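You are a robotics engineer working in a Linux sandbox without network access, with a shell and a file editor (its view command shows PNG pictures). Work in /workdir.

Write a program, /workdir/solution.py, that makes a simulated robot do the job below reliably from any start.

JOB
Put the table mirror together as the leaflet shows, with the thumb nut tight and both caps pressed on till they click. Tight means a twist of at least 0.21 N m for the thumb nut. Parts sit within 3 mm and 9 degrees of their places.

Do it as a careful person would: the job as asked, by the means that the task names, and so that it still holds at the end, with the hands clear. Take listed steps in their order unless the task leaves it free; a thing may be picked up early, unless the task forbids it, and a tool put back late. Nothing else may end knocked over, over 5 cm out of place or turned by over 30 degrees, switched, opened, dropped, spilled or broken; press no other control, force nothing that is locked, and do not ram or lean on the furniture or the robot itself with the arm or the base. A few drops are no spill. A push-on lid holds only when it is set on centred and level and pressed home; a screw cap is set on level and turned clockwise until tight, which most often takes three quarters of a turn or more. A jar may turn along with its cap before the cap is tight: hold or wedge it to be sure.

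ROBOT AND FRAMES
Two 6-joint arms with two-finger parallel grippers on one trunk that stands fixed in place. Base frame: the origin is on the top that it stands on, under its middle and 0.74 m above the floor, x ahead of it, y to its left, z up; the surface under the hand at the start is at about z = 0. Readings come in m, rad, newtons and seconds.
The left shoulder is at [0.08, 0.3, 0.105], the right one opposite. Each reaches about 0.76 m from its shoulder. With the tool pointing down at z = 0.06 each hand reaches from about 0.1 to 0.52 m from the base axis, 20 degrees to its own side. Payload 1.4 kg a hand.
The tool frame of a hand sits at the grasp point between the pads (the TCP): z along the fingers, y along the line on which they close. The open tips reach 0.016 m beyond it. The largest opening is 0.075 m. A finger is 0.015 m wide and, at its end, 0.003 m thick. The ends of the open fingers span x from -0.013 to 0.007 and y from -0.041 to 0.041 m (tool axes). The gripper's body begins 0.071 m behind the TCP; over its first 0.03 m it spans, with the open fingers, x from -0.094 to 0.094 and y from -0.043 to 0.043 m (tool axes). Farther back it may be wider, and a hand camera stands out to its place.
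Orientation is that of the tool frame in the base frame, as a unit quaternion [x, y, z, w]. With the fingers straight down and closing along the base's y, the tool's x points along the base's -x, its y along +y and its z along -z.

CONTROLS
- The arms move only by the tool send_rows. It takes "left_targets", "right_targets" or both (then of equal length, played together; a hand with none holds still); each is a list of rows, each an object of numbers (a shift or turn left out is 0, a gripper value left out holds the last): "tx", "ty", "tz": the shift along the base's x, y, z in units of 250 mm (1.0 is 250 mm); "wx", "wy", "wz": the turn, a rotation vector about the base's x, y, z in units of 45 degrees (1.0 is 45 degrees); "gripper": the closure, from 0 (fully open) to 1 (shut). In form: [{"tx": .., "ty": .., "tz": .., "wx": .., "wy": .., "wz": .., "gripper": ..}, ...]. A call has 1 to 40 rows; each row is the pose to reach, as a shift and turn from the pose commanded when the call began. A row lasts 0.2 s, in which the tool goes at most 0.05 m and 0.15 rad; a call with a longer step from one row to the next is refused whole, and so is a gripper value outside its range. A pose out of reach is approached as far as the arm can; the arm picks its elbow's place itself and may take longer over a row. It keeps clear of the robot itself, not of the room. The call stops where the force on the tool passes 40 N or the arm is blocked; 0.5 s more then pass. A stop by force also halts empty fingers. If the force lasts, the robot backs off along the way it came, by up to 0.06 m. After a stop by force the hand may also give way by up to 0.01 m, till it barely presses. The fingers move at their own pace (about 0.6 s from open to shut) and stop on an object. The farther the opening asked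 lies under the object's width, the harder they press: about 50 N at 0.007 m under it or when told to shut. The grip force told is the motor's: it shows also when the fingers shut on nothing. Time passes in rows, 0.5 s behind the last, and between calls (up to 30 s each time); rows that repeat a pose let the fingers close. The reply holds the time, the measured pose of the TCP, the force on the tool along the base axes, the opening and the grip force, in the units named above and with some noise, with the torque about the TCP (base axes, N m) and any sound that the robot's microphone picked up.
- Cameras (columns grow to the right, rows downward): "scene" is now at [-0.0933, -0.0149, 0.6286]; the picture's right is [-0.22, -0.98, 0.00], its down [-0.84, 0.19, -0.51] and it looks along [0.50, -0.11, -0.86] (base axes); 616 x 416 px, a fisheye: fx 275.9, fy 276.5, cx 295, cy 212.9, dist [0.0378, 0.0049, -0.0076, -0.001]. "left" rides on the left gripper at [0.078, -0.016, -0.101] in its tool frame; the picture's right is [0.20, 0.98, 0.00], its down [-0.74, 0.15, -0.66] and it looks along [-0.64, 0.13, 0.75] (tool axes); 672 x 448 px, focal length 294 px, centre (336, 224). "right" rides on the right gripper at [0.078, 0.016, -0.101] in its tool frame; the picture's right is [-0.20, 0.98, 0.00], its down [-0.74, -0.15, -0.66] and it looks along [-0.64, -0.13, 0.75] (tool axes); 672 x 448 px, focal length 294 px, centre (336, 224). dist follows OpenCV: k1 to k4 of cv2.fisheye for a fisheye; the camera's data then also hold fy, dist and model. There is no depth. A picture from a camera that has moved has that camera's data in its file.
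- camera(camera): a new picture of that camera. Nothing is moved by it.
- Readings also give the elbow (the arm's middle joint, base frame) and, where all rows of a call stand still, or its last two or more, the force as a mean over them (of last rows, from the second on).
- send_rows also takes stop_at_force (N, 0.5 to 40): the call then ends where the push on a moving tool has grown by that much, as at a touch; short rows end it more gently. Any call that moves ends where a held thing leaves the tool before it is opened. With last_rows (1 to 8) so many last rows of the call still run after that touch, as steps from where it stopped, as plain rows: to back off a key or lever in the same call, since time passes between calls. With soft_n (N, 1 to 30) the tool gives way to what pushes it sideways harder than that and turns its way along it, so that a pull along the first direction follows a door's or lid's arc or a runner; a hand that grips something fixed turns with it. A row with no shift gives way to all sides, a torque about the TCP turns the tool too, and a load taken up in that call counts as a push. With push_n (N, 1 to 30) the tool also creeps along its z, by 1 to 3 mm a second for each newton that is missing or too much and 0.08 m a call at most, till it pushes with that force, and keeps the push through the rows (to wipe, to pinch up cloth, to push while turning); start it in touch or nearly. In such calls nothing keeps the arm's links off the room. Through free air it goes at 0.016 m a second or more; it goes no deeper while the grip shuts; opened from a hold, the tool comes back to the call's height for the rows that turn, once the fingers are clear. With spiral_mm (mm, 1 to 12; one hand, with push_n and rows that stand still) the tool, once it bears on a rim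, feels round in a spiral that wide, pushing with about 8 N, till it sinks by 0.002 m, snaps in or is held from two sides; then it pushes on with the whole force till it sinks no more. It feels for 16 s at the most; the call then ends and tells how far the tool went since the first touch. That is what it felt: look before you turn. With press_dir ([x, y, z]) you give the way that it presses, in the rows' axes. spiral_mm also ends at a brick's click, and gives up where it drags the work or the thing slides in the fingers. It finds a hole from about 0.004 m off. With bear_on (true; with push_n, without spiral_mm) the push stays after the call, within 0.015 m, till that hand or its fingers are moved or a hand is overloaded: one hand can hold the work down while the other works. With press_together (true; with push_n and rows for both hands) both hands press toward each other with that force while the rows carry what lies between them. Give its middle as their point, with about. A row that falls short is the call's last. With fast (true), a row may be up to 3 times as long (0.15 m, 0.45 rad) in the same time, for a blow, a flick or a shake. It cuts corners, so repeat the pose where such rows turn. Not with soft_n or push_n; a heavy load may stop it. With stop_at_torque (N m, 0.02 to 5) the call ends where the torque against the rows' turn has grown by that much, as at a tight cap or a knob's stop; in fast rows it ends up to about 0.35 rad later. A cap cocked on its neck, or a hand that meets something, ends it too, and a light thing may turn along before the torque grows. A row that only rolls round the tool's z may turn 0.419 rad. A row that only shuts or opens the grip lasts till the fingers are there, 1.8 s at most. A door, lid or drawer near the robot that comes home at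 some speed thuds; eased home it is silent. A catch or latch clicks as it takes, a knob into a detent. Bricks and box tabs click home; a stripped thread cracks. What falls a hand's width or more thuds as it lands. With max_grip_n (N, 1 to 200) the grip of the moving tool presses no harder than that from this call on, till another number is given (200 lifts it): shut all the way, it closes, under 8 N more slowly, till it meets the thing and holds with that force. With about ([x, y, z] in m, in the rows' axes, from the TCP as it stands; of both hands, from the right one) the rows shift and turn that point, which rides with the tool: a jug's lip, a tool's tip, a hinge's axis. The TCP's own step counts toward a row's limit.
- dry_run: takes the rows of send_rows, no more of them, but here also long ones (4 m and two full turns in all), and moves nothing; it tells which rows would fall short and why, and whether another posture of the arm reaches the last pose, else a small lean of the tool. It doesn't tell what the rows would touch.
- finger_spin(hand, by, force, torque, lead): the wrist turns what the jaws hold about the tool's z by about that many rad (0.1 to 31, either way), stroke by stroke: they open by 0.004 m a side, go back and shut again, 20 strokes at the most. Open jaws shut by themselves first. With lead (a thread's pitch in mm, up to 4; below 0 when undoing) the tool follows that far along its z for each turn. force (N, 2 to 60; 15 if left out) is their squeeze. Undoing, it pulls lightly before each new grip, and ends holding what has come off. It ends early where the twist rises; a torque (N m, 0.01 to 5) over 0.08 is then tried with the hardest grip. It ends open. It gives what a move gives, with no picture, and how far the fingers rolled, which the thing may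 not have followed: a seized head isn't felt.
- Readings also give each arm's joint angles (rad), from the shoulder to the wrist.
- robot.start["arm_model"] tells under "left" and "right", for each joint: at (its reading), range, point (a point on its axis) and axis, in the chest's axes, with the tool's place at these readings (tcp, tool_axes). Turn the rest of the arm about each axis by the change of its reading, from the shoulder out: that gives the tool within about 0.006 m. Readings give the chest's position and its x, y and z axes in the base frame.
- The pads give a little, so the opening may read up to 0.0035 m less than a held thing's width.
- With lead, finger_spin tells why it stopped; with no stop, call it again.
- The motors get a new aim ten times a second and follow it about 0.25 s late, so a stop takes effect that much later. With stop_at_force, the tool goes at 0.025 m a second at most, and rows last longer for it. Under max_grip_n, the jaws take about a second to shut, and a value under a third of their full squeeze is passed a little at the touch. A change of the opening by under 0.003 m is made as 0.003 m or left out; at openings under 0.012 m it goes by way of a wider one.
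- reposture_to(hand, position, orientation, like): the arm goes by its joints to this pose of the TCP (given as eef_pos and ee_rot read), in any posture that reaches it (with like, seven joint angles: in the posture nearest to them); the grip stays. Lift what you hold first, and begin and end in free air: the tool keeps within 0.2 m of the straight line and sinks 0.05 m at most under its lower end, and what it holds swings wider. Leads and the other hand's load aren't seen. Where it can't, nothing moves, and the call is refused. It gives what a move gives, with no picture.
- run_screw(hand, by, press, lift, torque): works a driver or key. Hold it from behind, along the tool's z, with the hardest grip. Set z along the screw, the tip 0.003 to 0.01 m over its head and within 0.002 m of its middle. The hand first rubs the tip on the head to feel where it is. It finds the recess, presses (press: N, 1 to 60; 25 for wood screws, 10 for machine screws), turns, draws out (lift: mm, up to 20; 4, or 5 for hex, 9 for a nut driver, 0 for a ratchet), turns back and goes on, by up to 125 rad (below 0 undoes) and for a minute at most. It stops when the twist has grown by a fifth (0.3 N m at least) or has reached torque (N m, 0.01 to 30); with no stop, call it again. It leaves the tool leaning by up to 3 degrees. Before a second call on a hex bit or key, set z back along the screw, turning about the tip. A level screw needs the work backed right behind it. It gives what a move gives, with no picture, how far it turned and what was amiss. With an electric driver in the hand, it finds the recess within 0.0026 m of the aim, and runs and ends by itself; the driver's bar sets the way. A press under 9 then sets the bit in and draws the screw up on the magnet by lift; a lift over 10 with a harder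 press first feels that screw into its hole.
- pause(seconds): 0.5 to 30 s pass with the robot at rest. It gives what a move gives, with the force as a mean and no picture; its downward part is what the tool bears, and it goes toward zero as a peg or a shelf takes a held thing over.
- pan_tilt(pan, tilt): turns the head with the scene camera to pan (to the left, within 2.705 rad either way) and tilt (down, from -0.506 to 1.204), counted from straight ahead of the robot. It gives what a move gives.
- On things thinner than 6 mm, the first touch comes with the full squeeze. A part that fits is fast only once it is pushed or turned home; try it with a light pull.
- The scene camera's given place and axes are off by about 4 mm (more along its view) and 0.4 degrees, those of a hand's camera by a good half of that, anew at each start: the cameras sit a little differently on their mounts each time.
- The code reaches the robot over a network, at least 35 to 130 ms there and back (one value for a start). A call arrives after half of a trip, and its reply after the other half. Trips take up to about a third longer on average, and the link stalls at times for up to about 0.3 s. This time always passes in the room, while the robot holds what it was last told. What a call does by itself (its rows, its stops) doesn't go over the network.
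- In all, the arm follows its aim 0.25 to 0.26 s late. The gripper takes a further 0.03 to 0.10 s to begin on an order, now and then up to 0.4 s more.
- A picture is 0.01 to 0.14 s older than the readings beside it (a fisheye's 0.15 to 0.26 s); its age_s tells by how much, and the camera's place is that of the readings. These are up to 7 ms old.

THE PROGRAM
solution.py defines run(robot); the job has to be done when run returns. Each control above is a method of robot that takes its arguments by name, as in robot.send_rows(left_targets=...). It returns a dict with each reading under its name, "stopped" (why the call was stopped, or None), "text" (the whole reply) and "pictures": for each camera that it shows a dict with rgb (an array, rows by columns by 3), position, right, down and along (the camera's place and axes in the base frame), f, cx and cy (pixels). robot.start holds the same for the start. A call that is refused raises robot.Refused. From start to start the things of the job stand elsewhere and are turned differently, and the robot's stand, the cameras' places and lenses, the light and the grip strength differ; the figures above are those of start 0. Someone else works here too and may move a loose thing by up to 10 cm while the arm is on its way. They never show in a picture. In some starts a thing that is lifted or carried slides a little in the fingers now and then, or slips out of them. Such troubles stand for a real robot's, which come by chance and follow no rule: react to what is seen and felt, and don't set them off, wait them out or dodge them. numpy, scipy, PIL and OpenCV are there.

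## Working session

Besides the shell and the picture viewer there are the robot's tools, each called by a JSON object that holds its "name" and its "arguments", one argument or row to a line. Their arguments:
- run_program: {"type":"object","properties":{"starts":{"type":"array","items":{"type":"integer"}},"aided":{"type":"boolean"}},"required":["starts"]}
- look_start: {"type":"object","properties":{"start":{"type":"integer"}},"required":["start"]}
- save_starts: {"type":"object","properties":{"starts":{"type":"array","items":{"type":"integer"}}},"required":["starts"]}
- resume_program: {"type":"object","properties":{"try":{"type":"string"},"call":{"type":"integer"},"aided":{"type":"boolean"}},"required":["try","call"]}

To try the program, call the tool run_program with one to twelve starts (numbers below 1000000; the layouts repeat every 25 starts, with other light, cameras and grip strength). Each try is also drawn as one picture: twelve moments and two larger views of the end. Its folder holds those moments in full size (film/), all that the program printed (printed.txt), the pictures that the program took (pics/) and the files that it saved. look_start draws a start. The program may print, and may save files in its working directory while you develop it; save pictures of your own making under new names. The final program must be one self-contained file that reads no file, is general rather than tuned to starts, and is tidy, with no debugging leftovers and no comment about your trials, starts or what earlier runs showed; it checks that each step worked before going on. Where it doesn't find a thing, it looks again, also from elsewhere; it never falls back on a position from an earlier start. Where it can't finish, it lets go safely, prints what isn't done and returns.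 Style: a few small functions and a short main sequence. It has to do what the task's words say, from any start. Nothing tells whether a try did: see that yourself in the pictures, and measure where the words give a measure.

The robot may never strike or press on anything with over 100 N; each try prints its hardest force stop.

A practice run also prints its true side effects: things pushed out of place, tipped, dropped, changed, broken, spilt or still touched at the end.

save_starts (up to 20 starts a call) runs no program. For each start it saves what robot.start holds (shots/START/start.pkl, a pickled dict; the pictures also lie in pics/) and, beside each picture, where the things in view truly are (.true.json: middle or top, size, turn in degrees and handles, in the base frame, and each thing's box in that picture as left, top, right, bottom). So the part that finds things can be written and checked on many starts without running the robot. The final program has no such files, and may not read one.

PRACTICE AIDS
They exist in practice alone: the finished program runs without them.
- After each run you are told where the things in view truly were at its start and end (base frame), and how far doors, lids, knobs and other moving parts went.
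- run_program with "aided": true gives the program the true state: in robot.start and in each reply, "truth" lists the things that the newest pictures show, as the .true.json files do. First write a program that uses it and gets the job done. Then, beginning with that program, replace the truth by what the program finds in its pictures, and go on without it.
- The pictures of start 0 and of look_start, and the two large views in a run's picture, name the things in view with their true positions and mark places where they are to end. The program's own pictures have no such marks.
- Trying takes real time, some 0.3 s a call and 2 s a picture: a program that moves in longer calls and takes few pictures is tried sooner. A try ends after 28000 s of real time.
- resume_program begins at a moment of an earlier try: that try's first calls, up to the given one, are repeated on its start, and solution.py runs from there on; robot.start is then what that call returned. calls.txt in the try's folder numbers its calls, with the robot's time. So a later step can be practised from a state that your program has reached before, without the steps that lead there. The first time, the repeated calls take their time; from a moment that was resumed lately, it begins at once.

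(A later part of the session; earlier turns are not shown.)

```bash
cd /workdir; cat src/e_vision.py src/f_hand.py
```

```text
# ---------------------------------------------------------------- pictures

# Warmth is log(red / blue) less that of the table: none of a class, full from, full up to, none again.
WARMTH = {"orange": (0.4, 0.8, 9, 10), "wood": (0.3, 0.6, 1.1, 1.5),
          "cream": (0.06, 0.2, 0.5, 0.7), "grey": (0.02, 0.1, 0.3, 0.45)}


def blocked(solids, pose, points, margin):
    """Which of the camera's sight lines to these points pass through one of the solids."""
    back = inv(pose)
    eye, points, hit = back[:3, 3], carry(back, points), np.zeros(len(points), bool)
    rays = (points - eye) / norm(points - eye, axis=1)[:, None]
    for planes, corners in solids:
        middle = corners.mean(0)
        near = ~hit & (norm(np.cross(rays, middle - eye), axis=1) < norm(corners - middle, axis=1).max() + 2 * MM)
        if near.any():
            a = planes[:, :3] @ eye + planes[:, 3] - margin
            b = points[near] @ planes[:, :3].T + planes[:, 3] - margin
            crossing = a / np.where(a == b, 1e-12, a - b)
            enter = np.where((a > 0) & (b <= 0), crossing, 0).max(1)
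            leave = np.where((a <= 0) & (b > 0), crossing, 1).min(1)
            hit[near] = (enter < leave) & ~((a > 0) & (b > 0)).any(1)
    return hit


def read(image, pixels):
    """The image's values at these places."""
    flat = pixels.reshape(-1, 2).astype(np.float32)
    grid = np.pad(flat, ((0, 1024 - len(flat) % 1024), (0, 0))).reshape(-1, 1024, 2)
    values = cv2.remap(image, grid, None, cv2.INTER_LINEAR, borderMode=cv2.BORDER_REPLICATE)
    return values.reshape((-1,) + image.shape[2:])[:len(flat)].reshape(pixels.shape[:-1] + image.shape[2:])


class View:
    """One picture. Points and poses are given in its camera's frame."""

    def __init__(self, camera, picture):
        self.camera, self.dist = camera, picture.get("dist")
        self.rgb = picture["rgb"].astype(np.float32)
        self.focal = np.array([picture["f"], picture.get("fy", picture["f"])])
        self.centre = np.array([picture["cx"], picture["cy"]]) - 0.5
        smooth = cv2.GaussianBlur(self.rgb, (0, 0), 0.7)
        self.warmth = np.log((smooth[..., 0] + 4) / (smooth[..., 2] + 4))
        self.things, self.balls, self.slopes = {}, np.zeros((0, 4)), {}

    def project(self, points):
        radius = norm(points[..., :2], axis=-1, keepdims=True) + 1e-9
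        angle = np.minimum(np.arctan2(radius, points[..., 2:]), 1.45)
        bent = np.tan(angle) if self.dist is None else angle * np.polyval([*self.dist[::-1], 1], angle ** 2)
        return points[..., :2] / radius * bent * self.focal + self.centre

    def inside(self, pixels):
        return ((pixels > 3) & (pixels < np.array(self.rgb.shape[1::-1]) - 4)).all(-1)

    def likeness(self, colour):
        return np.interp(self.warmth, WARMTH[colour], [0, 1, 1, 0]).astype(np.float32)

    def slope(self, pixels, normals, blur):
        """Strength of the colour change across and along edges with these normals."""
        if blur not in self.slopes:
            image = cv2.GaussianBlur(self.rgb, (0, 0), blur)
            self.slopes[blur] = [cv2.Sobel(image, cv2.CV_32F, k, 1 - k) / 8 for k in (1, 0)]
        gx, gy = (read(image, pixels) for image in self.slopes[blur])
        nx, ny = normals[..., :1], normals[..., 1:]
        return norm(gx * nx + gy * ny, axis=-1), norm(gx * ny - gy * nx, axis=-1)

    def visible(self, points, name=None, pose=None):
        """Which points show, with the named thing at this pose and all else where it is believed."""
        shows = self.inside(self.project(points)) & (points[:, 2] > 0.03)
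        length = norm(points, axis=1)[:, None]
        along = np.clip(points / length @ self.balls[:, :3].T, 0, length)
        shows &= (norm(self.balls[:, :3], axis=1) ** 2 - along * (2 * points / length @ self.balls[:, :3].T - along)
                  > self.balls[:, 3] ** 2).all(1)
        for other, place in self.things.items():
            if other != name and shows.any():
                shows[shows] = ~blocked(shape_of(other).solids, place, points[shows], 0.3 * MM)
        if name is not None and shows.any():
            shows[shows] = ~blocked(shape_of(name).solids, pose, points[shows], -0.2 * MM)
        return shows

    def outline(self, name, pose):
        """Points on a thing's visible edges, their normals in the picture, and which are its painted rim."""
        shape = shape_of(name)
        facing = np.einsum("eij,ej->ei", shape.faces, inv(pose)[:3, 3] - shape.edges[:, 0])
        ends = self.project(carry(pose, shape.edges))
        length = np.minimum(norm(ends[:, 1] - ends[:, 0], axis=1), 400) * (facing.prod(1) <= 0)
        total = np.cumsum(length)
        marks = np.arange(0.5, total[-1], max(1.5, total[-1] / 500))
        edge = np.searchsorted(total, marks)
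        run = shape.edges[edge, 1] - shape.edges[edge, 0]
        points = shape.edges[edge, 1] - run * ((total[edge] - marks) / length[edge])[:, None]
        shows = self.visible(carry(pose, points), name, pose)
        edge, run, points = edge[shows], run[shows], points[shows]
        seen = carry(pose, points)
        aside = np.cross(seen, run @ pose[:3, :3].T)
        aside *= (norm(seen, axis=1) / norm(aside, axis=1) / self.focal[0])[:, None]
        left, right = (blocked(shape.solids, pose, 3 * (seen + k * aside), 0) for k in (-1, 1))
        ahead = self.project(carry(pose, points + 1e-3 * run)) - self.project(seen)
        normals = ahead[:, ::-1] * [1, -1] / norm(ahead, axis=1)[:, None]
        outward = np.sum(normals * (self.project(seen + aside) - self.project(seen)), 1) * (0.5 - right)
        return points, normals * np.where(outward < 0, -1, 1)[:, None], ~(left & right) & shape.painted[edge]

    def motion(self, points, pose):
        """Pixels of a thing's points, and how they move with a small motion of the thing."""
        pixels = self.project(carry(pose, points))
        nudged = self.project(carry(pose @ frame(np.eye(6, 3) * 1e-6, np.eye(6, 3, -3) * 1e-6), points))
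        return pixels, np.moveaxis(nudged - pixels, 0, -1) * 1e6

    def align(self, name, pose, doubt):
        """A rough pose by trying many within the doubt; also how many pixels it may still be off."""
        points, normals, rim = self.outline(name, pose)
        if rim.sum() < 12:
            return pose, 2
        few = np.flatnonzero(rim)[::rim.sum() // 60 + 1]
        (pixels, motion), normals = self.motion(points[few], pose), normals[few]
        root, colour = np.linalg.cholesky(doubt), shape_of(name).colour
        reach = np.median(norm(motion @ root, axis=(1, 2)))
        draws, best = np.random.default_rng(0).normal(size=(900, 6)) * 1.3, np.zeros(6)
        draws[0], share = 0, 1
        while reach * share > 1.5:
            blur = min(4, round(reach * share / 6 + 0.8))
            tries = best + share * draws
            moved = pixels + np.moveaxis(motion @ root @ tries.T, -1, 0)
            across, along = self.slope(moved, normals, blur)
            score = np.clip((across - along) * blur / 8, 0, 1)
            if colour:
                like = self.likeness(colour)
                score += read(like, moved - normals * (blur + 1)) - 0.5 * read(like, moved + normals * (blur + 1))
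            best, share = tries[np.argmax(score.mean(1) - 0.004 * (tries ** 2).sum(1))], share * 0.4
        return pose @ frame(*np.split(root @ best, 2)), min(2 + reach / 2, 5)

    def nearest_edges(self, pixels, normals, reach):
        """Offsets to the likeliest edges along the normals, and how clear these are."""
        steps = np.arange(-reach - 0.5, reach + 0.51, 0.5)
        across, along = self.slope(pixels[:, None] + steps[:, None] * normals[:, None], normals[:, None], 0.6)
        across = cv2.GaussianBlur(across, (3, 1), 0, borderType=cv2.BORDER_REPLICATE)
        before, here, after = across[:, :-2], across[:, 1:-1], across[:, 2:]
        peak = (here > before) & (here >= after) & (here > 2.5) & (along[:, 1:-1] < 0.6 * here)
        best = np.arange(len(pixels)), np.argmax(peak * np.sqrt(here) * np.exp(-1.4 * (steps[1:-1] / reach) ** 2), 1)
        finer = 0.25 * (before - after) / np.minimum(before - 2 * here + after, -1e-6)
        return steps[1:-1][best[1]] + finer[best] * peak[best], (peak * np.minimum(here / 8, 1))[best]

    def fit(self, name, believed, doubt, start):
        """Fits a thing's edges. Gives the share of its rim that was found, its pose and the information."""
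        pose, first = self.align(name, start, doubt)
        for reach in (first, first, 3, 2.5, 2, 2)[2 * (first < 3):]:
            points, normals, rim = self.outline(name, pose)
            if rim.sum() < 12:
                return None
            pixels, motion = self.motion(points, pose)
            offset, clear = self.nearest_edges(pixels, normals, reach)
            sigma = np.hypot(0.3, 0.15 * MM * self.focal[0] / norm(carry(pose, points.mean(0)[None])))
            weight = clear / (1 + (offset / (0.25 * reach)) ** 2) / sigma ** 2 / (1 + len(points) / 20)
            rows = np.c_[np.einsum("ni,nij->nj", normals, motion), rim, offset]
            sums = rows.T @ (rows * weight[:, None])
            sums -= np.outer(sums[6], sums[6]) / (sums[6, 6] + 0.25 ** -2)  # blur may swell or shrink the rim
            information, stiffness = sums[:6, :6], inv(doubt)
            step = np.linalg.solve(information + stiffness, sums[:6, 7] - stiffness @ unframe(inv(believed) @ pose))
            pose = pose @ frame(step[:3], step[3:])
        found = (clear > 0) * np.clip(2 - 1.6 * abs(offset - rows[:, :6] @ step), 0, 1)
        if shape_of(name).colour not in (None, "grey"):
            found *= 0.5 + 0.5 * (read(self.likeness(shape_of(name).colour), pixels - 2 * normals) > 0.2)
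        return found[rim].mean(), pose, information, rim.sum()


def between(stops, count):
    """Evenly spaced points from each stop to the next."""
    return np.vstack([np.linspace(a, b, count) for a, b in zip(stops, stops[1:])])


# Balls (middle and radius) that cover the gripper behind its fingers, and the mast of the head.
PALM = np.array([(x, y, -85, 17) for x in (-80, -55, -30, -5) for y in (-48, -24, 0, 24, 48)]
                + [(-44, 0, -115, 36), (-44, 0, -145, 36), (15, 0, -112, 20), (45, 0, -116, 20)]) * MM
MAST = np.linspace((0, 0, 0, 0.035), (-0.08, 0, 0.4, 0.03), 12)
FINGER_POINTS = np.vstack([between(np.r_[loop, loop[:1]], 2 + int(np.ptp(loop[:, 0]) / 12))
                           for loop in between(FINGER_LOOPS, 3).reshape(-1, 4, 3)[1::2]]) * MM
PLAY = spread(0.4, 0.08)
REACH = np.array([0.4, 0.4, 0.35, 0.25, 0.2, 0.12])  # about how far a turn of each joint moves the hand


class Arm(Linkage):
    """One arm with its gripper. q are its readings; angles are what the joints truly have."""

    def __init__(self, start, side, belief):
        super().__init__(start, side)
        self.side, self.belief, self.held = side, belief, None
        self.q, self.opening = self.inverse(self.start_tool), start[side + "_grip_width"]
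        self.heading, self.slack, self.pressed = np.zeros(6), np.zeros(6), np.zeros(6)
        picture = start["pictures"][side]
        self.mount = inv(self.start_tool) @ camera_pose(picture)
        belief.arms[side] = self
        belief.define(side + " base", frame(), spread(0, 0))
        belief.loosen(side + " base", spread(3, [0.7, 1.2, 0.7]), frame(self.pivots[0]))
        belief.define(side + " offset", np.zeros(6), np.full(6, 0.025))
        belief.define(side + " sag", np.array([0, 0.9, 2, 4, 6, 1]) * 1e-3, np.array([0.1, 1, 1, 3, 3, 1]) * 1e-3)
        belief.define(side + " slack", -np.array([2.5, 0.8, 0.5, 0.5, 1, 1]) * 1e-3, np.r_[1.5, [0.7] * 5] * 1e-3)
        belief.define(side, frame(), PLAY, side + " base")
        belief.define(side + " camera", self.mount, spread(2, 0.3), side)
        belief.define("hand " + side, frame(), spread(0.15, 0.1), side)

    def terms(self, q):
        return (self.side + " offset", 1), (self.side + " sag", self.gravity(q)), (self.side + " slack", self.slack)

    def bend(self, q):
        """True joint angles less the readings."""
        return sum(self.belief.value[term] * factor for term, factor in self.terms(q))

    def angles(self):
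        return self.q + self.bend(self.q)

    def tool_at(self, angles):
        return self.belief.value[self.side + " base"] @ self.forward(angles) @ self.belief.value[self.side]

    def solve(self, tool):
        return self.inverse(inv(self.belief.value[self.side + " base"]) @ tool @ inv(self.belief.value[self.side]))

    def room_to_move(self, angles):
        return self.leeway(angles - self.bend(self.q))

    def moved(self, q):
        """Takes in new readings."""
        change, self.q = q - self.q, q
        self.slack = np.clip(self.slack + change / np.maximum(-self.belief.value[self.side + " slack"], 1e-3), -1, 1)
        self.belief.fade(self.side, np.exp(-min(norm(change), 0.01) * 8 - norm(change) * 3), PLAY)

    def balls(self, angles):
        """Middles and radii of balls over base and upper arm (8), forearm (8), palm and camera."""
        joints = carry(self.links(angles), self.pivots[:, None])[..., 0, :]
        share = np.eye(6)
        links = np.r_[share[:1], between(share[1:4], 7), share[4:5]] @ joints
        hand = np.r_[PALM, np.c_[carry(self.mount, square(9, 9, -12) * MM), [14 * MM] * 4]]
        middles = np.concatenate([links, carry(self.tool_at(angles), hand[:, :3])], -2)
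        return middles, np.r_[[0.05] * 8, [0.042] * 8, hand[:, 3]]
```

```bash
cd /workdir; cat src/g_world.py src/i_skills.py
```

```text
# ---------------------------------------------------------------- seeing

class World:
    """The robot with all that it knows of the room."""

    def __init__(self, robot):
        self.robot, self.belief, self.parts, self.tints = robot, Belief(), [], {}
        self.arms = {side: Arm(robot.start, side, self.belief) for side in SIDES}
        self.belief.define("head", frame(), spread(0, 0))
        self.belief.define("scene camera", frame(), spread([4, 4, 6], 0.5), "head")

    def view(self, camera, picture):
        """Makes a picture ready for measuring, with all that may hide a thing in it."""
        belief, view = self.belief, View(camera + " camera", picture)
        told = camera_pose(picture)
        if camera == "scene" and norm(unframe(inv(told) @ belief.value["head"])) > 2e-3:
            belief.define("head", told, spread(1, 0.15))
        self.arrange(view)
        if camera not in self.tints:
            table = np.mgrid[0.1:0.55:0.01, -0.35:0.35:0.01, 0:1].reshape(3, -1).T
            table = carry(inv(belief.pose(view.camera)), table)
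            self.tints[camera] = np.percentile(read(view.warmth, view.project(table[view.visible(table)])), 30)
        view.warmth -= self.tints[camera]
        return view

    def arrange(self, view):
        back = inv(self.belief.pose(view.camera))
        view.things, view.balls = {name: back @ self.belief.pose(name) for name in self.parts}, MAST.copy()
        view.balls[:, :3] = carry(back, MAST[:, :3])
        for side, arm in self.arms.items():
            tool = self.belief.pose(side)
            view.things["palm " + side] = back @ tool
            for k, flip in enumerate((np.eye(4), np.diag([1.0, -1, 1, 1]))):
                view.things[f"finger {side} {k}"] = back @ tool @ flip @ frame(Y * arm.opening / 2)
            middles, radii = arm.balls(arm.angles())
            count = 14 if view.camera.startswith(side) else None
            view.balls = np.r_[view.balls, np.c_[carry(back, middles), radii][:count]]

    def measure(self, view, name):
        """Fits one thing. Gives whether it was found, or None where too little of it should show."""
        believed, doubt = self.belief.relate(view.camera, name)[0], self.belief.doubt(view.camera, name)
        swing = np.sqrt(doubt[5, 5])
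        fits = [view.fit(name, believed, doubt, believed @ spin(k * swing))
                for k in ((0, -1, 1) if swing > 6 * DEG else (0,))]
        fits = [fit for fit in fits if fit]
        if not fits:
            return None
        share, pose, information, count = max(fits, key=lambda fit: fit[0])
        self.last = share, count, pose, believed
        if share > 0.62 + 3 / count:
            self.belief.settle(view.camera, name, pose, information)
            self.arrange(view)
            return True
        return False if count > 25 else None


    def poses(self, *without):
        return {name: self.belief.pose(name) for name in self.parts if name not in without}


    def look(self, camera):
        """Takes a picture and measures the parts in it. Gives for each whether it is where believed."""
        view = self.last_view = self.view(camera, self.robot.camera(camera=camera)["pictures"][camera])
        distance = {name: norm(view.things[name][:3, 3]) for name in self.parts}
        names = [name for name in self.parts if camera == "scene" or distance[name] < 0.4 and name != "leaflet"]
        names.sort(key=lambda name: -len(shape_of(name).paint) / distance[name] ** 2)
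        return {name: self.measure(view, name) for name in names}

    # ------------------------------------------------------------ moving

    def take(self, reply):
        """Takes in the readings of a reply."""
        for side, arm in self.arms.items():
            tool = arm.forward(np.array(reply[side + "_joint angles"])[arm.used])
            tool[:3, 3] = reply[side + "_eef_pos"]
            arm.moved(arm.inverse(tool))
            arm.opening = reply[side + "_grip_width"]
        return reply

    def follow(self, arm, path, opening=None, press=False, **options):
        """Leads an arm through true joint angles, aiming ahead of each joint by its friction."""
        anchor = arm.angles() + arm.pressed
        path, headings = np.r_[[anchor], path], [arm.heading]
        for angles in path[1:]:
            turned = (abs(angles - anchor) > 5e-4) | ((angles - anchor) * headings[-1] > 0)
            headings.append(np.where(turned, np.sign(angles - anchor), headings[-1]))
            anchor = np.where(turned, angles, anchor)
        slack = self.belief.value[arm.side + " slack"]
        aims = path - arm.bend(path) + slack * (arm.slack - headings) + arm.friction(path) * headings
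        aims = arm.forward(np.clip(aims, arm.limits[:, 0] + 0.004, arm.limits[:, 1] - 0.004))
        poses = [aims[0]]
        for aim in aims[1:]:
            poses += list(line(poses[-1], aim, 0.045))
        poses += poses[-1:] * 2
        for first in range(0, len(poses) - 1, 40):
            origin, rows = poses[first], []
            for pose in poses[first + 1:first + 41]:
                row = np.r_[(pose - origin)[:3, 3] / 0.25, unframe(pose @ inv(origin))[3:] / (45 * DEG)]
                rows.append(dict(zip(("tx", "ty", "tz", "wx", "wy", "wz"), row.tolist())))
            if opening is not None:
                rows[0]["gripper"] = float(np.clip(1 - opening / OPEN, 0, 1))
            reply = self.take(self.robot.send_rows(**{arm.side + "_targets": rows}, **options))
            if reply["stopped"]:
                break
        far = abs(np.diff(path, axis=0)).sum(0) > 0.02
        if not (press or arm.pressed.any() or reply["stopped"]) and abs(path - path[0]).max() < 0.2:
            overshoot = (arm.angles() - path[-1]) * headings[-1] * (headings[-1] * arm.heading < 0)
            arm.drag *= 1 - np.clip(0.2 * overshoot / arm.friction(path[-1]), -0.2, 0.2)
        arm.heading, arm.slack = headings[-1], np.where(far, headings[-1], arm.slack)
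        arm.pressed = (path[-1] - arm.angles()) * press
        return reply

    def glide(self, arm, goal, pace=0.015, **options):
        """Moves the tool straight to a true pose."""
        path = arm.solve(line(arm.tool_at(arm.angles() + arm.pressed), goal, pace))
        if arm.room_to_move(path).min() < 0.01:
            raise Trouble(f"the {arm.side} arm is at the end of its reach")
        return self.follow(arm, path, **options)

    def grip(self, arm, opening, **options):
        row = {"gripper": float(np.clip(1 - opening / OPEN, 0, 1))}
        return self.take(self.robot.send_rows(**{arm.side + "_targets": [row] * 3}, **options))

    def travel(self, arm, goal, opening=None):
        """Takes an arm round all obstacles to these joint angles."""
        load = arm.held and carry(self.belief.relate(arm.side, arm.held)[0], shape_of(arm.held).points[::12])
        widths = {arm.opening, opening or arm.opening}
        stops = [arm.angles()] + Room(self, self.poses(arm.held)).route(arm, goal, list(widths), load)
        path = []
        for a, b in zip(stops, stops[1:]):
            path += list(np.linspace(a, b, int(norm((b - a) * REACH) / 0.03) + 2)[1:]) + [b]
        reply = self.follow(arm, path, opening)
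        if arm.held:
            self.belief.loosen(arm.held, spread([1.5, 0.1, 1.5], [0.3, 3, 0.3]), inv(self.belief.value[arm.held]))
            self.belief.loosen(arm.held, spread([0, 0, 4], 0))
        return reply


# ---------------------------------------------------------------- handling

def doorway(world, arm, tool, name):
    """A pose from which the open hand can go straight to a grasp, and to which it can withdraw."""
    room = Room(world, world.poses(name))
    whole = Room(world, world.poses())
    for margin, depth in itertools.product((0.012, 0.006, 0.002), (0.04, 0.055, 0.07, 0.085, 0.1)):
        for way in np.r_[EXITS, [tool[2, :3]]]:
            path = arm.solve(line(tool, tool @ frame(way * depth), 0.008))
            if (arm.room_to_move(path).min() > 0.06 and room.free(arm, path, 2 * MM, gape(name)).all()
                    and whole.free(arm, path, 2 * MM, gape(name)).all()
                    and whole.free(arm, path[-1:], margin, [0, gape(name), OPEN]).all()):
                return tool @ frame(way * depth)
    return tool @ frame(-Z * 0.03)


def best_tool(world, arm, name, style, pose, lift, room):
    tools = pose @ GRASPS[kind(name)][style]
    return tools[np.argmin(effort(arm, tools, lift, room, name))]


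def pick(world, arm, name, style):
    belief = world.belief
    lift = LIFT.get(kind(name), 12) * MM

    def grasp():
        return best_tool(world, arm, name, style, belief.pose(name), lift, Room(world, world.poses(name)))

    door = doorway(world, arm, grasp(), name)
    world.travel(arm, arm.solve(door), OPEN)
    if world.look(arm.side)[name] is False:
        world.travel(arm, PARK)
        world.look("scene")
        relocate(world, name)
        return pick(world, arm, name, style)
    tool = grasp()
    door = doorway(world, arm, tool, name)
    if norm(unframe(inv(door) @ belief.pose(arm.side)) * [1, 1, 1, 0.05, 0.05, 0.05]) > 0.004:
        world.travel(arm, arm.solve(door), OPEN)
        world.look(arm.side)
    hold = inv(belief.pose(name)) @ grasp()
    world.grip(arm, gape(name))
    world.glide(arm, frame(Z * 0.001) @ belief.pose(name) @ hold)
    for _ in range(4):
        world.look(arm.side)
        error = unframe(inv(belief.pose(arm.side)) @ belief.pose(name) @ hold)
        log('pick err', error)
        if norm(error[:3]) < 0.9 * MM and norm(error[3:]) < 1.5 * DEG:
            break
        world.glide(arm, belief.pose(name) @ hold)
    world.grip(arm, 0)
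    log('width', arm.opening)
    belief.attach(name, arm.side)
    arm.held = name
    belief.loosen(name, spread([0.5, 2, 0.5], [3, 1, 3]), hold)
    between_pads = belief.value[name] @ hold
    step = unframe(between_pads) * [1, 0, 1, 0, 1, 0]
    belief.insist(arm.side, name, frame(step[:3], step[3:]) @ inv(hold), spread(5, 10))
    world.look(arm.side)
    log('in hand', unframe(belief.value[name] @ hold))
    world.glide(arm, frame(Z * lift) @ belief.pose(arm.side), pace=0.008)
    belief.loosen(name, spread([0.5, 0.1, 0.5], [0.3, 1.5, 0.3]), hold)
    world.look(arm.side)
    log('in hand', unframe(belief.value[name] @ hold))
```

```bash
cd /workdir; cat src/h_plan.py; cat build.py dev.py exp.py exp2.py
```

```text
# ---------------------------------------------------------------- planning

class Room:
    """Height map of what stands on the table, grown cell by cell so that balls can be looked up."""

    CELL, CORNER, SIZE = 2.5 * MM, np.array([-0.35, -0.8]), (540, 640)

    def __init__(self, world, poses):
        self.arms = world.arms
        heights = world.walls.copy()
        for name, pose in poses.items():
            points = carry(pose, shape_of(name).points)
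            np.maximum.at(heights, self.cells(points), (points[:, 2] / MM).astype(np.int16))
        maps, kernels = [heights], [cv2.getStructuringElement(k, (3, 3)) for k in (cv2.MORPH_CROSS, cv2.MORPH_RECT)]
        for k in range(28):
            maps.append(cv2.dilate(maps[-1], kernels[k % 2]))
        self.maps = np.array(maps)

    @classmethod
    def cells(cls, points):
        cells = np.clip(np.round((points[..., :2] - cls.CORNER) / cls.CELL), 0, np.array(cls.SIZE) - 1).astype(int)
        return cells[..., 0], cells[..., 1]

    @classmethod
    def walls(cls, leaflet, places):
        """Bars the space behind the leaflet, and all that is not near a place where work is done."""
        inside = np.ones(cls.SIZE, np.uint8)
        cv2.fillConvexPoly(inside, cv2.convexHull(np.int32(np.c_[cls.cells(places)[::-1]])), 0)
        barred = cv2.distanceTransform(inside, cv2.DIST_L2, 5) * cls.CELL > 0.12
        grid = np.moveaxis(np.indices(cls.SIZE), 0, -1) * cls.CELL + cls.CORNER
        return (barred | ((grid - leaflet[:2, 3]) @ leaflet[:2, 1] > 0.1)).astype(np.int16) * 1000

    def above(self, points, radii):
        """Height of balls over what is under or beside them."""
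        growth = np.clip(np.ceil(radii / self.CELL - 0.01), 0, len(self.maps) - 1).astype(int)
        return points[..., 2] - self.maps[(growth, *self.cells(points))] * MM

    def free(self, arm, angles, margin, opening, load=None, other=None):
        """Which postures keep this margin to the room, and are clear of the robot itself."""
        margin = np.reshape(margin, (-1, 1))
        points = [(FINGER_POINTS + Y * width / 2) * [1, sign, 1] for width in np.ravel(opening) for sign in (-1, 1)]
        points = carry(arm.tool_at(angles), np.vstack(points + ([] if load is None else [load])))
        middles, radii = arm.balls(angles)
        free = (self.above(points, margin) > margin - 2 * MM).all(1)
        free &= (self.above(middles[:, 4:], radii[4:] + margin) > radii[4:] + margin).all(1)
        partner = self.arms[SIDES[arm.side == "left"]]
        fixed = np.r_[np.column_stack(partner.balls(partner.angles() if other is None else other)), MAST]
        middles, radii = np.hstack([middles, points[:, ::12]]), np.r_[radii, np.full(len(points[0, ::12]), 0.005)]
        gaps = cdist(middles.reshape(-1, 3), fixed[:, :3]) - fixed[:, 3]
        free &= (gaps.min(1).reshape(len(angles), -1) > radii + 0.012 + margin).all(1)
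        own = norm(middles[:, 16:, None] - middles[:, None, :6], axis=-1).min(2) - radii[0] - radii[16:]
        return free & (own > 0.004).all(1) & (arm.room_to_move(angles) > 0.035)

    def route(self, arm, goal, opening, load):
        """Joint waypoints from the arm's posture to the goal."""
        ends = np.array([arm.angles(), goal])
        tips = arm.tool_at(ends)[:, :3, 3]

        def free(angles):
            away = cdist(arm.tool_at(angles)[:, :3, 3], tips).min(1)
            return self.free(arm, angles, np.clip(0.3 * away, 2 * MM, 14 * MM), opening, load) | (away < 8 * MM)

        def joined(a, b):
            return free(np.linspace(a, b, int(norm((b - a) * REACH) / 0.008) + 3)[1:-1]).all()

        rng = np.random.default_rng(0)
        if joined(*ends):
            return [goal]
        for width in (0.15, 0.3, 0.5, 0.8):
            nodes = ends[0] + np.diff(ends, axis=0) * rng.uniform(-0.2, 1.2, (700, 1)).clip(0, 1)
            nodes += rng.normal(size=nodes.shape) * width * rng.uniform(0.2, 1, (700, 1))
            nodes = np.r_[ends, nodes[free(nodes)][:150]]
            costs, sound = cdist(nodes * REACH, nodes * REACH) ** 1.2 + 0.02, set()
            costs[0, 1] = costs[1, 0] = 0
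            for _ in range(120):
                before, path = dijkstra(costs, indices=1, return_predecessors=True)[1], [0]
                while before[path[-1]] >= 0:
                    path.append(before[path[-1]])
                legs = [leg for leg in zip(path, path[1:]) if leg not in sound]
                for a, b in legs:
                    if joined(nodes[a], nodes[b]):
                        sound.add((a, b))
                    else:
                        costs[a, b] = costs[b, a] = 0
                if len(path) > 1 and sound.issuperset(legs):
                    return list(nodes[path[1:]])
        raise Trouble(f"no free way for the {arm.side} arm")


def grasps(name, height, yaws, pitches, x=0, back=0):
    """Tool poses in a part's frame, by style and by the part's symmetry; x and height are the pads'."""
    turns = spin(np.arange(shape_of(name).symmetry) * 2 * np.pi / shape_of(name).symmetry)
    return [turns @ frame(np.array([x, 0, height]) * MM, Z * yaw * DEG) @ spin(np.pi - pitch * DEG, Y)
            @ frame(-Z * (8 + back) * MM) for yaw in yaws for pitch in pitches]


GRASPS = {name: np.array(styles) for name, styles in {
    "foot": grasps("foot", 50, range(0, 180, 20), (0, 20, 35)),
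    "column": grasps("column", 33, [15], (0, 15, 30, 45)),
    "crossbar": grasps("crossbar", 9.5, [0], (0, 12, 24, 36, -15, -30))
    + grasps("crossbar", 18, range(0, 360, 90), (0, 20, 40), x=80),
    "nut": grasps("nut", 11, [15], (0, 20, 35, 45)),
    "post": grasps("post", 42, [0, 90], (0, 15, 25, 35, 45, -20, -35)),
    "mirror": grasps("mirror", 0, [0], (0, 15, 25, 35, 45, -20, -35), back=8)
    + grasps("mirror", 0, [0], (25, 40, 55, -30), back=35),
    "cap": grasps("cap", 10, [0], (15, 22, 30, 38, 45, -20, -32)),
}.items()}
FIT_STYLES = {"crossbar": 6, "nut": 1}  # their other grasps only serve to bring them nearer
WIDTH = {"foot": 10, "column": 25.5, "crossbar": 23, "nut": 29, "post": 16, "mirror": 12.6, "cap": 22.8}
# The steps in the leaflet's order: the part's seat on the foot (x, z), and how far it travels into it.
SEATS = {"column": (0, 15, 72), "crossbar": (0, 65, 22), "nut": (0, 74.5, 12.5),
         "post 1": (80, 74.5, 22), "post 2": (-80, 74.5, 22), "mirror": (0, 159.5, 22),
         "cap 1": (80, 163, 13.5), "cap 2": (-80, 163, 13.5)}
LIFT = {"post": 28, "mirror": 22}
HOVER = 10 * MM
EXITS = np.array([(0, 0, -1), (0.6, 0, -0.8), (1, 0, -0.2), (-0.6, 0, -0.8)])


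def kind(name):
    return name.split()[0]


def seat_of(step):
    return frame(np.array([SEATS[step][0], 0, SEATS[step][1]]) * MM)


def gape(name):
    """How far the fingers open beside a part."""
    return (WIDTH[kind(name)] + 20) * MM


def effort(arm, tools, lift, room=None, name=None, other=None):
    """How awkward it is to hold the tool at these poses and straight above; infinite where it can't be."""
    low, high = arm.solve(tools), arm.solve(frame(Z * lift) @ tools)
    leeway = np.minimum(arm.room_to_move(low), arm.room_to_move(high))
    cost = np.where(leeway > 0.07, 0.06 / np.clip(leeway - 0.04, 0.01, 0.4), np.inf)
    cost += 1.5 * norm(tools[..., :2, 3] - arm.pivots[0, :2], axis=-1) + 0.3 * (1 + tools[..., 2, 2])
    cost += 0.3 * (tools[..., 2, 0] > 0.1)
    fine = np.isfinite(cost)
    if room and fine.any():
        openings = WIDTH[kind(name)] * MM, gape(name)
        cost[fine] += np.where(room.free(arm, low[fine], 2 * MM, openings, other=other)
                               & room.free(arm, high[fine], 2 * MM, openings[0], other=other), 0, np.inf)
    return cost


def efforts(world, name, poses, lift, room=None):
    """Effort of holding a part at these poses, by arm and style of grasp."""
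    tools = poses[..., None, None, :, :] @ GRASPS[kind(name)]
    return np.stack([effort(arm, tools, lift, room, name, PARK).min(-1) for arm in world.arms.values()], -2)


def seat_efforts(world, step, seats, room=None):
    cost = efforts(world, step, seats, SEATS[step][2] * MM + HOVER, room)
    cost[..., FIT_STYLES.get(step, 99):] = np.inf
    return cost


def pick_efforts(world, name, poses, room):
    return efforts(world, name, poses, LIFT.get(kind(name), 12) * MM, room)


def least(costs):
    return costs.min((-1, -2))


def spots(world, name, poses):
    """Poses on the table, on a grid, in which a part would stand clear of these others."""
    turns = np.arange(0, 360 / shape_of(name).symmetry, 15 if name == "foot" else 30) * DEG
    places = frame(np.mgrid[0.1:0.5:0.025, -0.35:0.36:0.025, 0:1].reshape(3, -1, 1).transpose(1, 2, 0), Z * turns[:, None])
    places, room = places.reshape(-1, 4, 4), Room(world, poses)
    points = carry(places, shape_of(name).points[::12])
    bases = np.array([arm.pivots[0, :2] for arm in world.arms.values()] + [(0, 0)])
    apart = cdist(points[..., :2].reshape(-1, 2), bases).reshape(len(places), -1, 3).min(1) > (0.11, 0.11, 0.06)
    return places[apart.all(1) & (room.above(points * [1, 1, 0], np.array(0.012)) >= 0).all(1)]


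def choose_site(world):
    """Where the foot should stand so that every step is within easy reach."""
    poses = world.poses()
    foot = poses.pop("foot")
    sites = np.r_[[foot], spots(world, "foot", poses)]
    picks = {name: pick_efforts(world, name, pose, Room(world, world.poses(name)))
             for name, pose in world.poses().items() if kind(name) in GRASPS}

    def step_cost(step, sites, room=None):
        seat = seat_efforts(world, step, sites @ seat_of(step), room)
        direct = np.min([least(seat + pick) for name, pick in picks.items() if kind(name) == kind(step)], 0)
        return direct if kind(step) in LIFT else np.minimum(direct, least(seat) + 2.5)

    costs = np.zeros(len(sites))
    for step in reversed(SEATS):
        live = np.isfinite(costs)
        costs[live] += step_cost(step, sites[live]) if live.any() else 0
    costs[0] -= 2
    ranked = []
    for k in np.argsort(costs)[:min(np.isfinite(costs).sum(), 60)]:
        cost, scene = 0, dict(poses)
        if k:
            cost = 0.5 + least(picks["foot"] + pick_efforts(world, "foot", sites[k], Room(world, scene)))
        scene["foot"] = sites[k]
        for step in SEATS:
            if np.isfinite(cost):
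                del scene[step]
                cost += step_cost(step, sites[k], Room(world, scene))
                scene[step] = sites[k] @ seat_of(step)
        ranked += [(cost, k)] * bool(np.isfinite(cost))
        if len(ranked) == 4:
            break
    if not ranked:
        raise Trouble("no place on the table suits all steps")
    return sites[min(ranked)[1]]


PARK = np.array([0, -0.55, 1.95, 1.35, np.pi / 2, 0])


import sys,glob
src=''.join(open(f).read() for f in sorted(glob.glob('/workdir/src/[a-z]_*.py')))
open('/workdir/core.py','w').write(src.rstrip()+'\n')
if len(sys.argv)>1:
    extra='' if sys.argv[1]=='final' else '\n\n'+''.join(open('/workdir/'+f).read()+'\n' for f in sys.argv[1:])
    open('/workdir/solution.py','w').write(src.rstrip()+'\n'+extra)
import pickle,time
from PIL import Image
np.set_printoptions(precision=2,suppress=True,linewidth=170)
def truth_objs(truth):
    out={}; posts=[]; cnt={}
    for t in truth:
        n=t['name'].split()[-1]; c=np.array(t['centre'],float); R=Z*t['yaw']*DEG
        if n!='mirror': c[2]=0.008 if n=='post' else 0
        else: c[2]=0.080; out['rack']=frame([c[0],c[1],0],R)
        if n=='post': posts.append(c); Rp=R
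        if n in('post','cap'): cnt[n]=cnt.get(n,0)+1; n=f'{n} {cnt[n]}'
        out[n]=frame(c,R)
    if len(posts)==2: out['holder']=frame([*np.mean(posts,0)[:2],0],Rp)
    return out
def overlay(view,names=None,sc=2,extra={}):
    im=cv2.resize(view.rgb.astype(np.uint8),None,fx=sc,fy=sc,interpolation=cv2.INTER_CUBIC)
    for n,T in {**view.things,**extra}.items():
        if n.split()[0] in('palm','finger') or (names and n not in names): continue
        P,N,rim=view.outline(n,T)
        for u,r in zip(view.project(carry(T,P)),rim):
            x,y=((u+0.5)*sc-0.5).round().astype(int); cv2.rectangle(im,(x,y),(x+(sc>2),y+(sc>2)),(0,255,0) if r else (255,0,255),-1)
    return im
def from_truth(w,things,noise=None):
    b=w.belief
    for n,T in truth_objs(things).items():
        sy=shape_of(n).symmetry; s=spread([3,3,0.1],[0.1,0.1,{12:10,4:30}.get(sy,3)])
        if n.startswith('post'): s=spread([3,3,0.3],[2,2,3])
        if n=='mirror': s=spread([3,3,0.3],[1.5,0.3,3])
        b.define(n,T,s); w.parts.append(n)
    places=np.array([T[:3,3] for T in w.poses().values()]+[a.start_tool[:3,3] for a in w.arms.values()]+[(-0.1,0.35,0),(-0.1,-0.35,0)])
    w.walls=Room.walls(b.pose('leaflet'),places)
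import threading,os,sys
T00=time.time()
def watchdog(sec):
    def bye(): print('WATCHDOG',flush=True); os._exit(1)
    t=threading.Timer(sec,bye); t.daemon=True; t.start()
def log(*a):
    out=[]
    for x in a:
        if isinstance(x,np.ndarray) and x.shape==(6,): x=(x*np.r_[[1e3]*3,[1/DEG]*3]).round(1)
        out.append(x)
    print(f'[{Proxy.n}]',*out,flush=True)
class Proxy:
    n=0
    def __init__(s,robot): s.r=robot; s.start=robot.start; s.Refused=robot.Refused; s.truth=None
    def __getattr__(s,k):
        f=getattr(s.r,k)
        def g(**kw):
            o=f(**kw); Proxy.n+=1
            if o.get('truth'): s.truth=o['truth']
            if k!='camera': s.last=o
            t=o.get('text','')
            if k not in('camera','dry_run'):
                extra=[l for l in t.split('\n') if l and not re.match(r'(t|left_.*|right_.*|chest.*|head.*|truth.*):',l) and 'joints allow' not in l]
                if o.get('stopped') or extra: log(k,'STOP' if o.get('stopped') else '',o.get('stopped') or '',' | '.join(extra)[:600])
            return o
        return g
def state(w):
    b=w.belief
    return dict(n=Proxy.n,b=(b.value,b.parent,b.rows,b.cov),w={k:v for k,v in w.__dict__.items() if k not in('robot','belief','arms','last_view','last')},arms={s:{k:v for k,v in a.__dict__.items() if k!='belief'} for s,a in w.arms.items()})
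def checkpoint(w,label,**extra):
    import gzip; pickle.dump({**state(w),**extra},gzip.open(f'ck_{label}.pkl','wb',1)); log('CHECKPOINT',label)
def restore(robot,path):
    import gzip; d=pickle.load(gzip.open(path)); w=World.__new__(World); w.__dict__.update(d['w']); w.robot=robot; b=w.belief=Belief(); b.value,b.parent,b.rows,b.cov=d['b']; w.arms={}
    for s,v in d['arms'].items(): a=Arm.__new__(Arm); a.__dict__.update(v); a.belief=b; w.arms[s]=b.arms[s]=a
    Proxy.n=d['n']; w.extra=d; return w
_look,_measure=World.look,World.measure
def measure_(w,view,name):
    r=_measure(w,view,name)
    if r is not None and hasattr(w,'notes'): w.notes.append(f"{'' if r else '!'}{name[:3]}{name[-1] if ' ' in name else ''} {w.last[0]:.2f}/{w.last[1]}")
    return r
def look_(w,camera):
    w.notes=[]; r=_look(w,camera); log('look',camera[0],' '.join(w.notes))
    cv2.imwrite(f'ov_{Proxy.n:03d}.jpg',overlay(w.last_view)[::-1 if camera!='scene' else 1,::-1 if camera!='scene' else 1,::-1],[1,88]); return r
World.look,World.measure=look_,measure_

_follow=World.follow
def follow_(w,arm,path,*a,**k):
    a0,h0,p0=arm.angles(),arm.heading.copy(),arm.pressed.copy(); r=_follow(w,arm,path,*a,**k)
    with open('mov.txt','a') as f: f.write(repr(dict(n=Proxy.n,side=arm.side,press=bool(k.get('press') or p0.any()),a0=a0.round(5).tolist(),goal=np.round(path[-1],5).tolist(),a1=arm.angles().round(5).tolist(),h0=h0.tolist(),h1=arm.heading.tolist(),fr=arm.friction(a0).round(5).tolist(),F=r[arm.side+'_ft_force'],M=r[arm.side+'_moment']))+'\n')
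    return r
World.follow=follow_
def relocate(w,name):
    TO=truth_objs(w.robot.truth); b=w.belief
    c=[T for n,T in TO.items() if kind(n)==kind(name) and all(norm((T-b.pose(o))[:3,3])>0.015 for o in w.parts if o!=name and kind(o)==kind(n))]
    T=min(c,key=lambda T:norm((T-b.pose(name))[:3,3])); log('RELOCATE',name,unframe(T)); b.define(name,T,spread([3,3,0.1],[0.1,0.1,3]))
def option(w,name,costs):
    a,k=np.unravel_index(costs.argmin(),costs.shape); log(name,SIDES[a],'style',k,costs.min()); return w.arms[SIDES[a]],k
def goal_of(w,arm,name,target):
    b=w.belief; now=b.pose(name); n=shape_of(name).symmetry; yaw=unframe(inv(target)@now)[5]
    if n<12: yaw=round(yaw*n/2/np.pi)*2*np.pi/n
    return target@spin(yaw)
def steer(w,arm,name,target,tol=0.3,n=6):
    b=w.belief
    for i in range(n):
        b.loosen(name,spread(0.1,0.1)); w.look(arm.side); g=goal_of(w,arm,name,target()); e=unframe(inv(g)@b.pose(name))
        log('steer',e,'sd',np.sqrt(np.diag(b.doubt('foot',name))))
        if norm(e[:2])<tol*MM and abs(e[2])<1.2*MM and norm(e[3:])<1*DEG or i==n-1: break
        w.glide(arm,g@inv(b.relate(arm.side,name)[0]))
def release(w,arm,name,parent,pose,sigma):
    b=w.belief; w.grip(arm,gape(name)); arm.held=None
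    b.define(name,pose,sigma,parent); door=doorway(w,arm,b.pose(arm.side),name); w.glide(arm,door); w.look(arm.side)
def begin(robot):
    w=World(robot); b=w.belief; from_truth(w,robot.start['truth'])
    for side,arm in w.arms.items():
        v=w.view(side,robot.start['pictures'][side]); v.things={}; log('hand',w.measure(v,'hand '+side),w.last[:2])
    for side,arm in w.arms.items():
        w.travel(arm,PARK); log('park',(arm.angles()-PARK).round(4).tolist())
    for side,arm in w.arms.items():
        for k in (1,-1,1,-1,1,0): w.follow(arm,[PARK+k*0.025])
        log('drag',arm.drag.round(2).tolist())
    w.look('scene')
    return w
def fetch(w,name,step=None):
    b=w.belief; step=step or name; seat=lambda:b.pose('foot')@seat_of(step); room=Room(w,w.poses(name))
    arm,k=option(w,name,pick_efforts(w,name,b.pose(name),room)+seat_efforts(w,step,seat(),room))
    for a in w.arms.values():
        if a is not arm and norm(a.angles()-PARK)>0.1: w.travel(a,PARK)
    pick(w,arm,name,k); top=SEATS[step][2]*MM
    tool=best_tool(w,arm,name,k,seat(),top+HOVER,room); w.travel(arm,arm.solve(frame(Z*(top+HOVER))@tool))
    b.loosen('foot',spread([1,1,0],[0,0,1]))
    steer(w,arm,name,lambda:frame(Z*(top+0.003))@seat())
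    checkpoint(w,step.replace(' ','')+'_above'); return arm
def descend(w,arm,name,step,zs):
    b=w.belief; g=goal_of(w,arm,name,b.pose('foot')@seat_of(step))
    for z in zs:
        z=z*MM; w.glide(arm,frame(Z*z)@g@inv(b.relate(arm.side,name)[0]),pace=0.004,press=True); e=unframe(inv(g)@b.pose(name)); log('insert',round(z*1e3),e,w.robot.last[arm.side+'_ft_force'])
        if e[2]-z>0.006: break
    w.look(arm.side); log('seen',unframe(inv(goal_of(w,arm,name,b.pose('foot')@seat_of(step)))@b.pose(name)))

def rest(w,arm,name,step):
    b=w.belief; n=shape_of(name).symmetry; pose=inv(b.pose('foot'))@goal_of(w,arm,name,b.pose('foot')@seat_of(step))
    b.loosen('foot',spread([2,2,0],[0,0,2]))
    release(w,arm,name,'foot',pose,spread(0.4,[0.5,0.5,1 if n<12 else 5])); log('rest',unframe(inv(pose)@b.value[name]))
def move_foot(w):
    b=w.belief; site=choose_site(w); log('site',unframe(site))
    room=Room(w,w.poses('foot'))
    arm,k=option(w,'foot',pick_efforts(w,'foot',b.pose('foot'),room)+pick_efforts(w,'foot',site,room))
    pick(w,arm,'foot',k)
    tool=best_tool(w,arm,'foot',k,site,0.012,room); w.travel(arm,arm.solve(frame(Z*0.012)@tool))
    steer(w,arm,'foot',lambda:frame(Z*0.005)@site,2,2)
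    w.glide(arm,frame(-Z*0.002)@goal_of(w,arm,'foot',site)@inv(b.relate(arm.side,'foot')[0]),pace=0.003); e=unframe(b.pose('foot')); log('down',e)
    release(w,arm,'foot',None,frame(e[:3]*[1,1,0],Z*e[5]),spread([2,2,0.1],[0.1,0.1,2]))
    checkpoint(w,'foot')
def run(robot):
    watchdog(1500); robot=Proxy(robot); w=begin(robot); b=w.belief
    move_foot(w)
    arm=fetch(w,'column')
    descend(w,arm,'column','column',(64,40,2,-3)); rest(w,arm,'column','column')
    checkpoint(w,'column_in')
    arm=fetch(w,'crossbar')
    descend(w,arm,'crossbar','crossbar',(17,11,6,2,-3))
    checkpoint(w,'crossbar_in')
```

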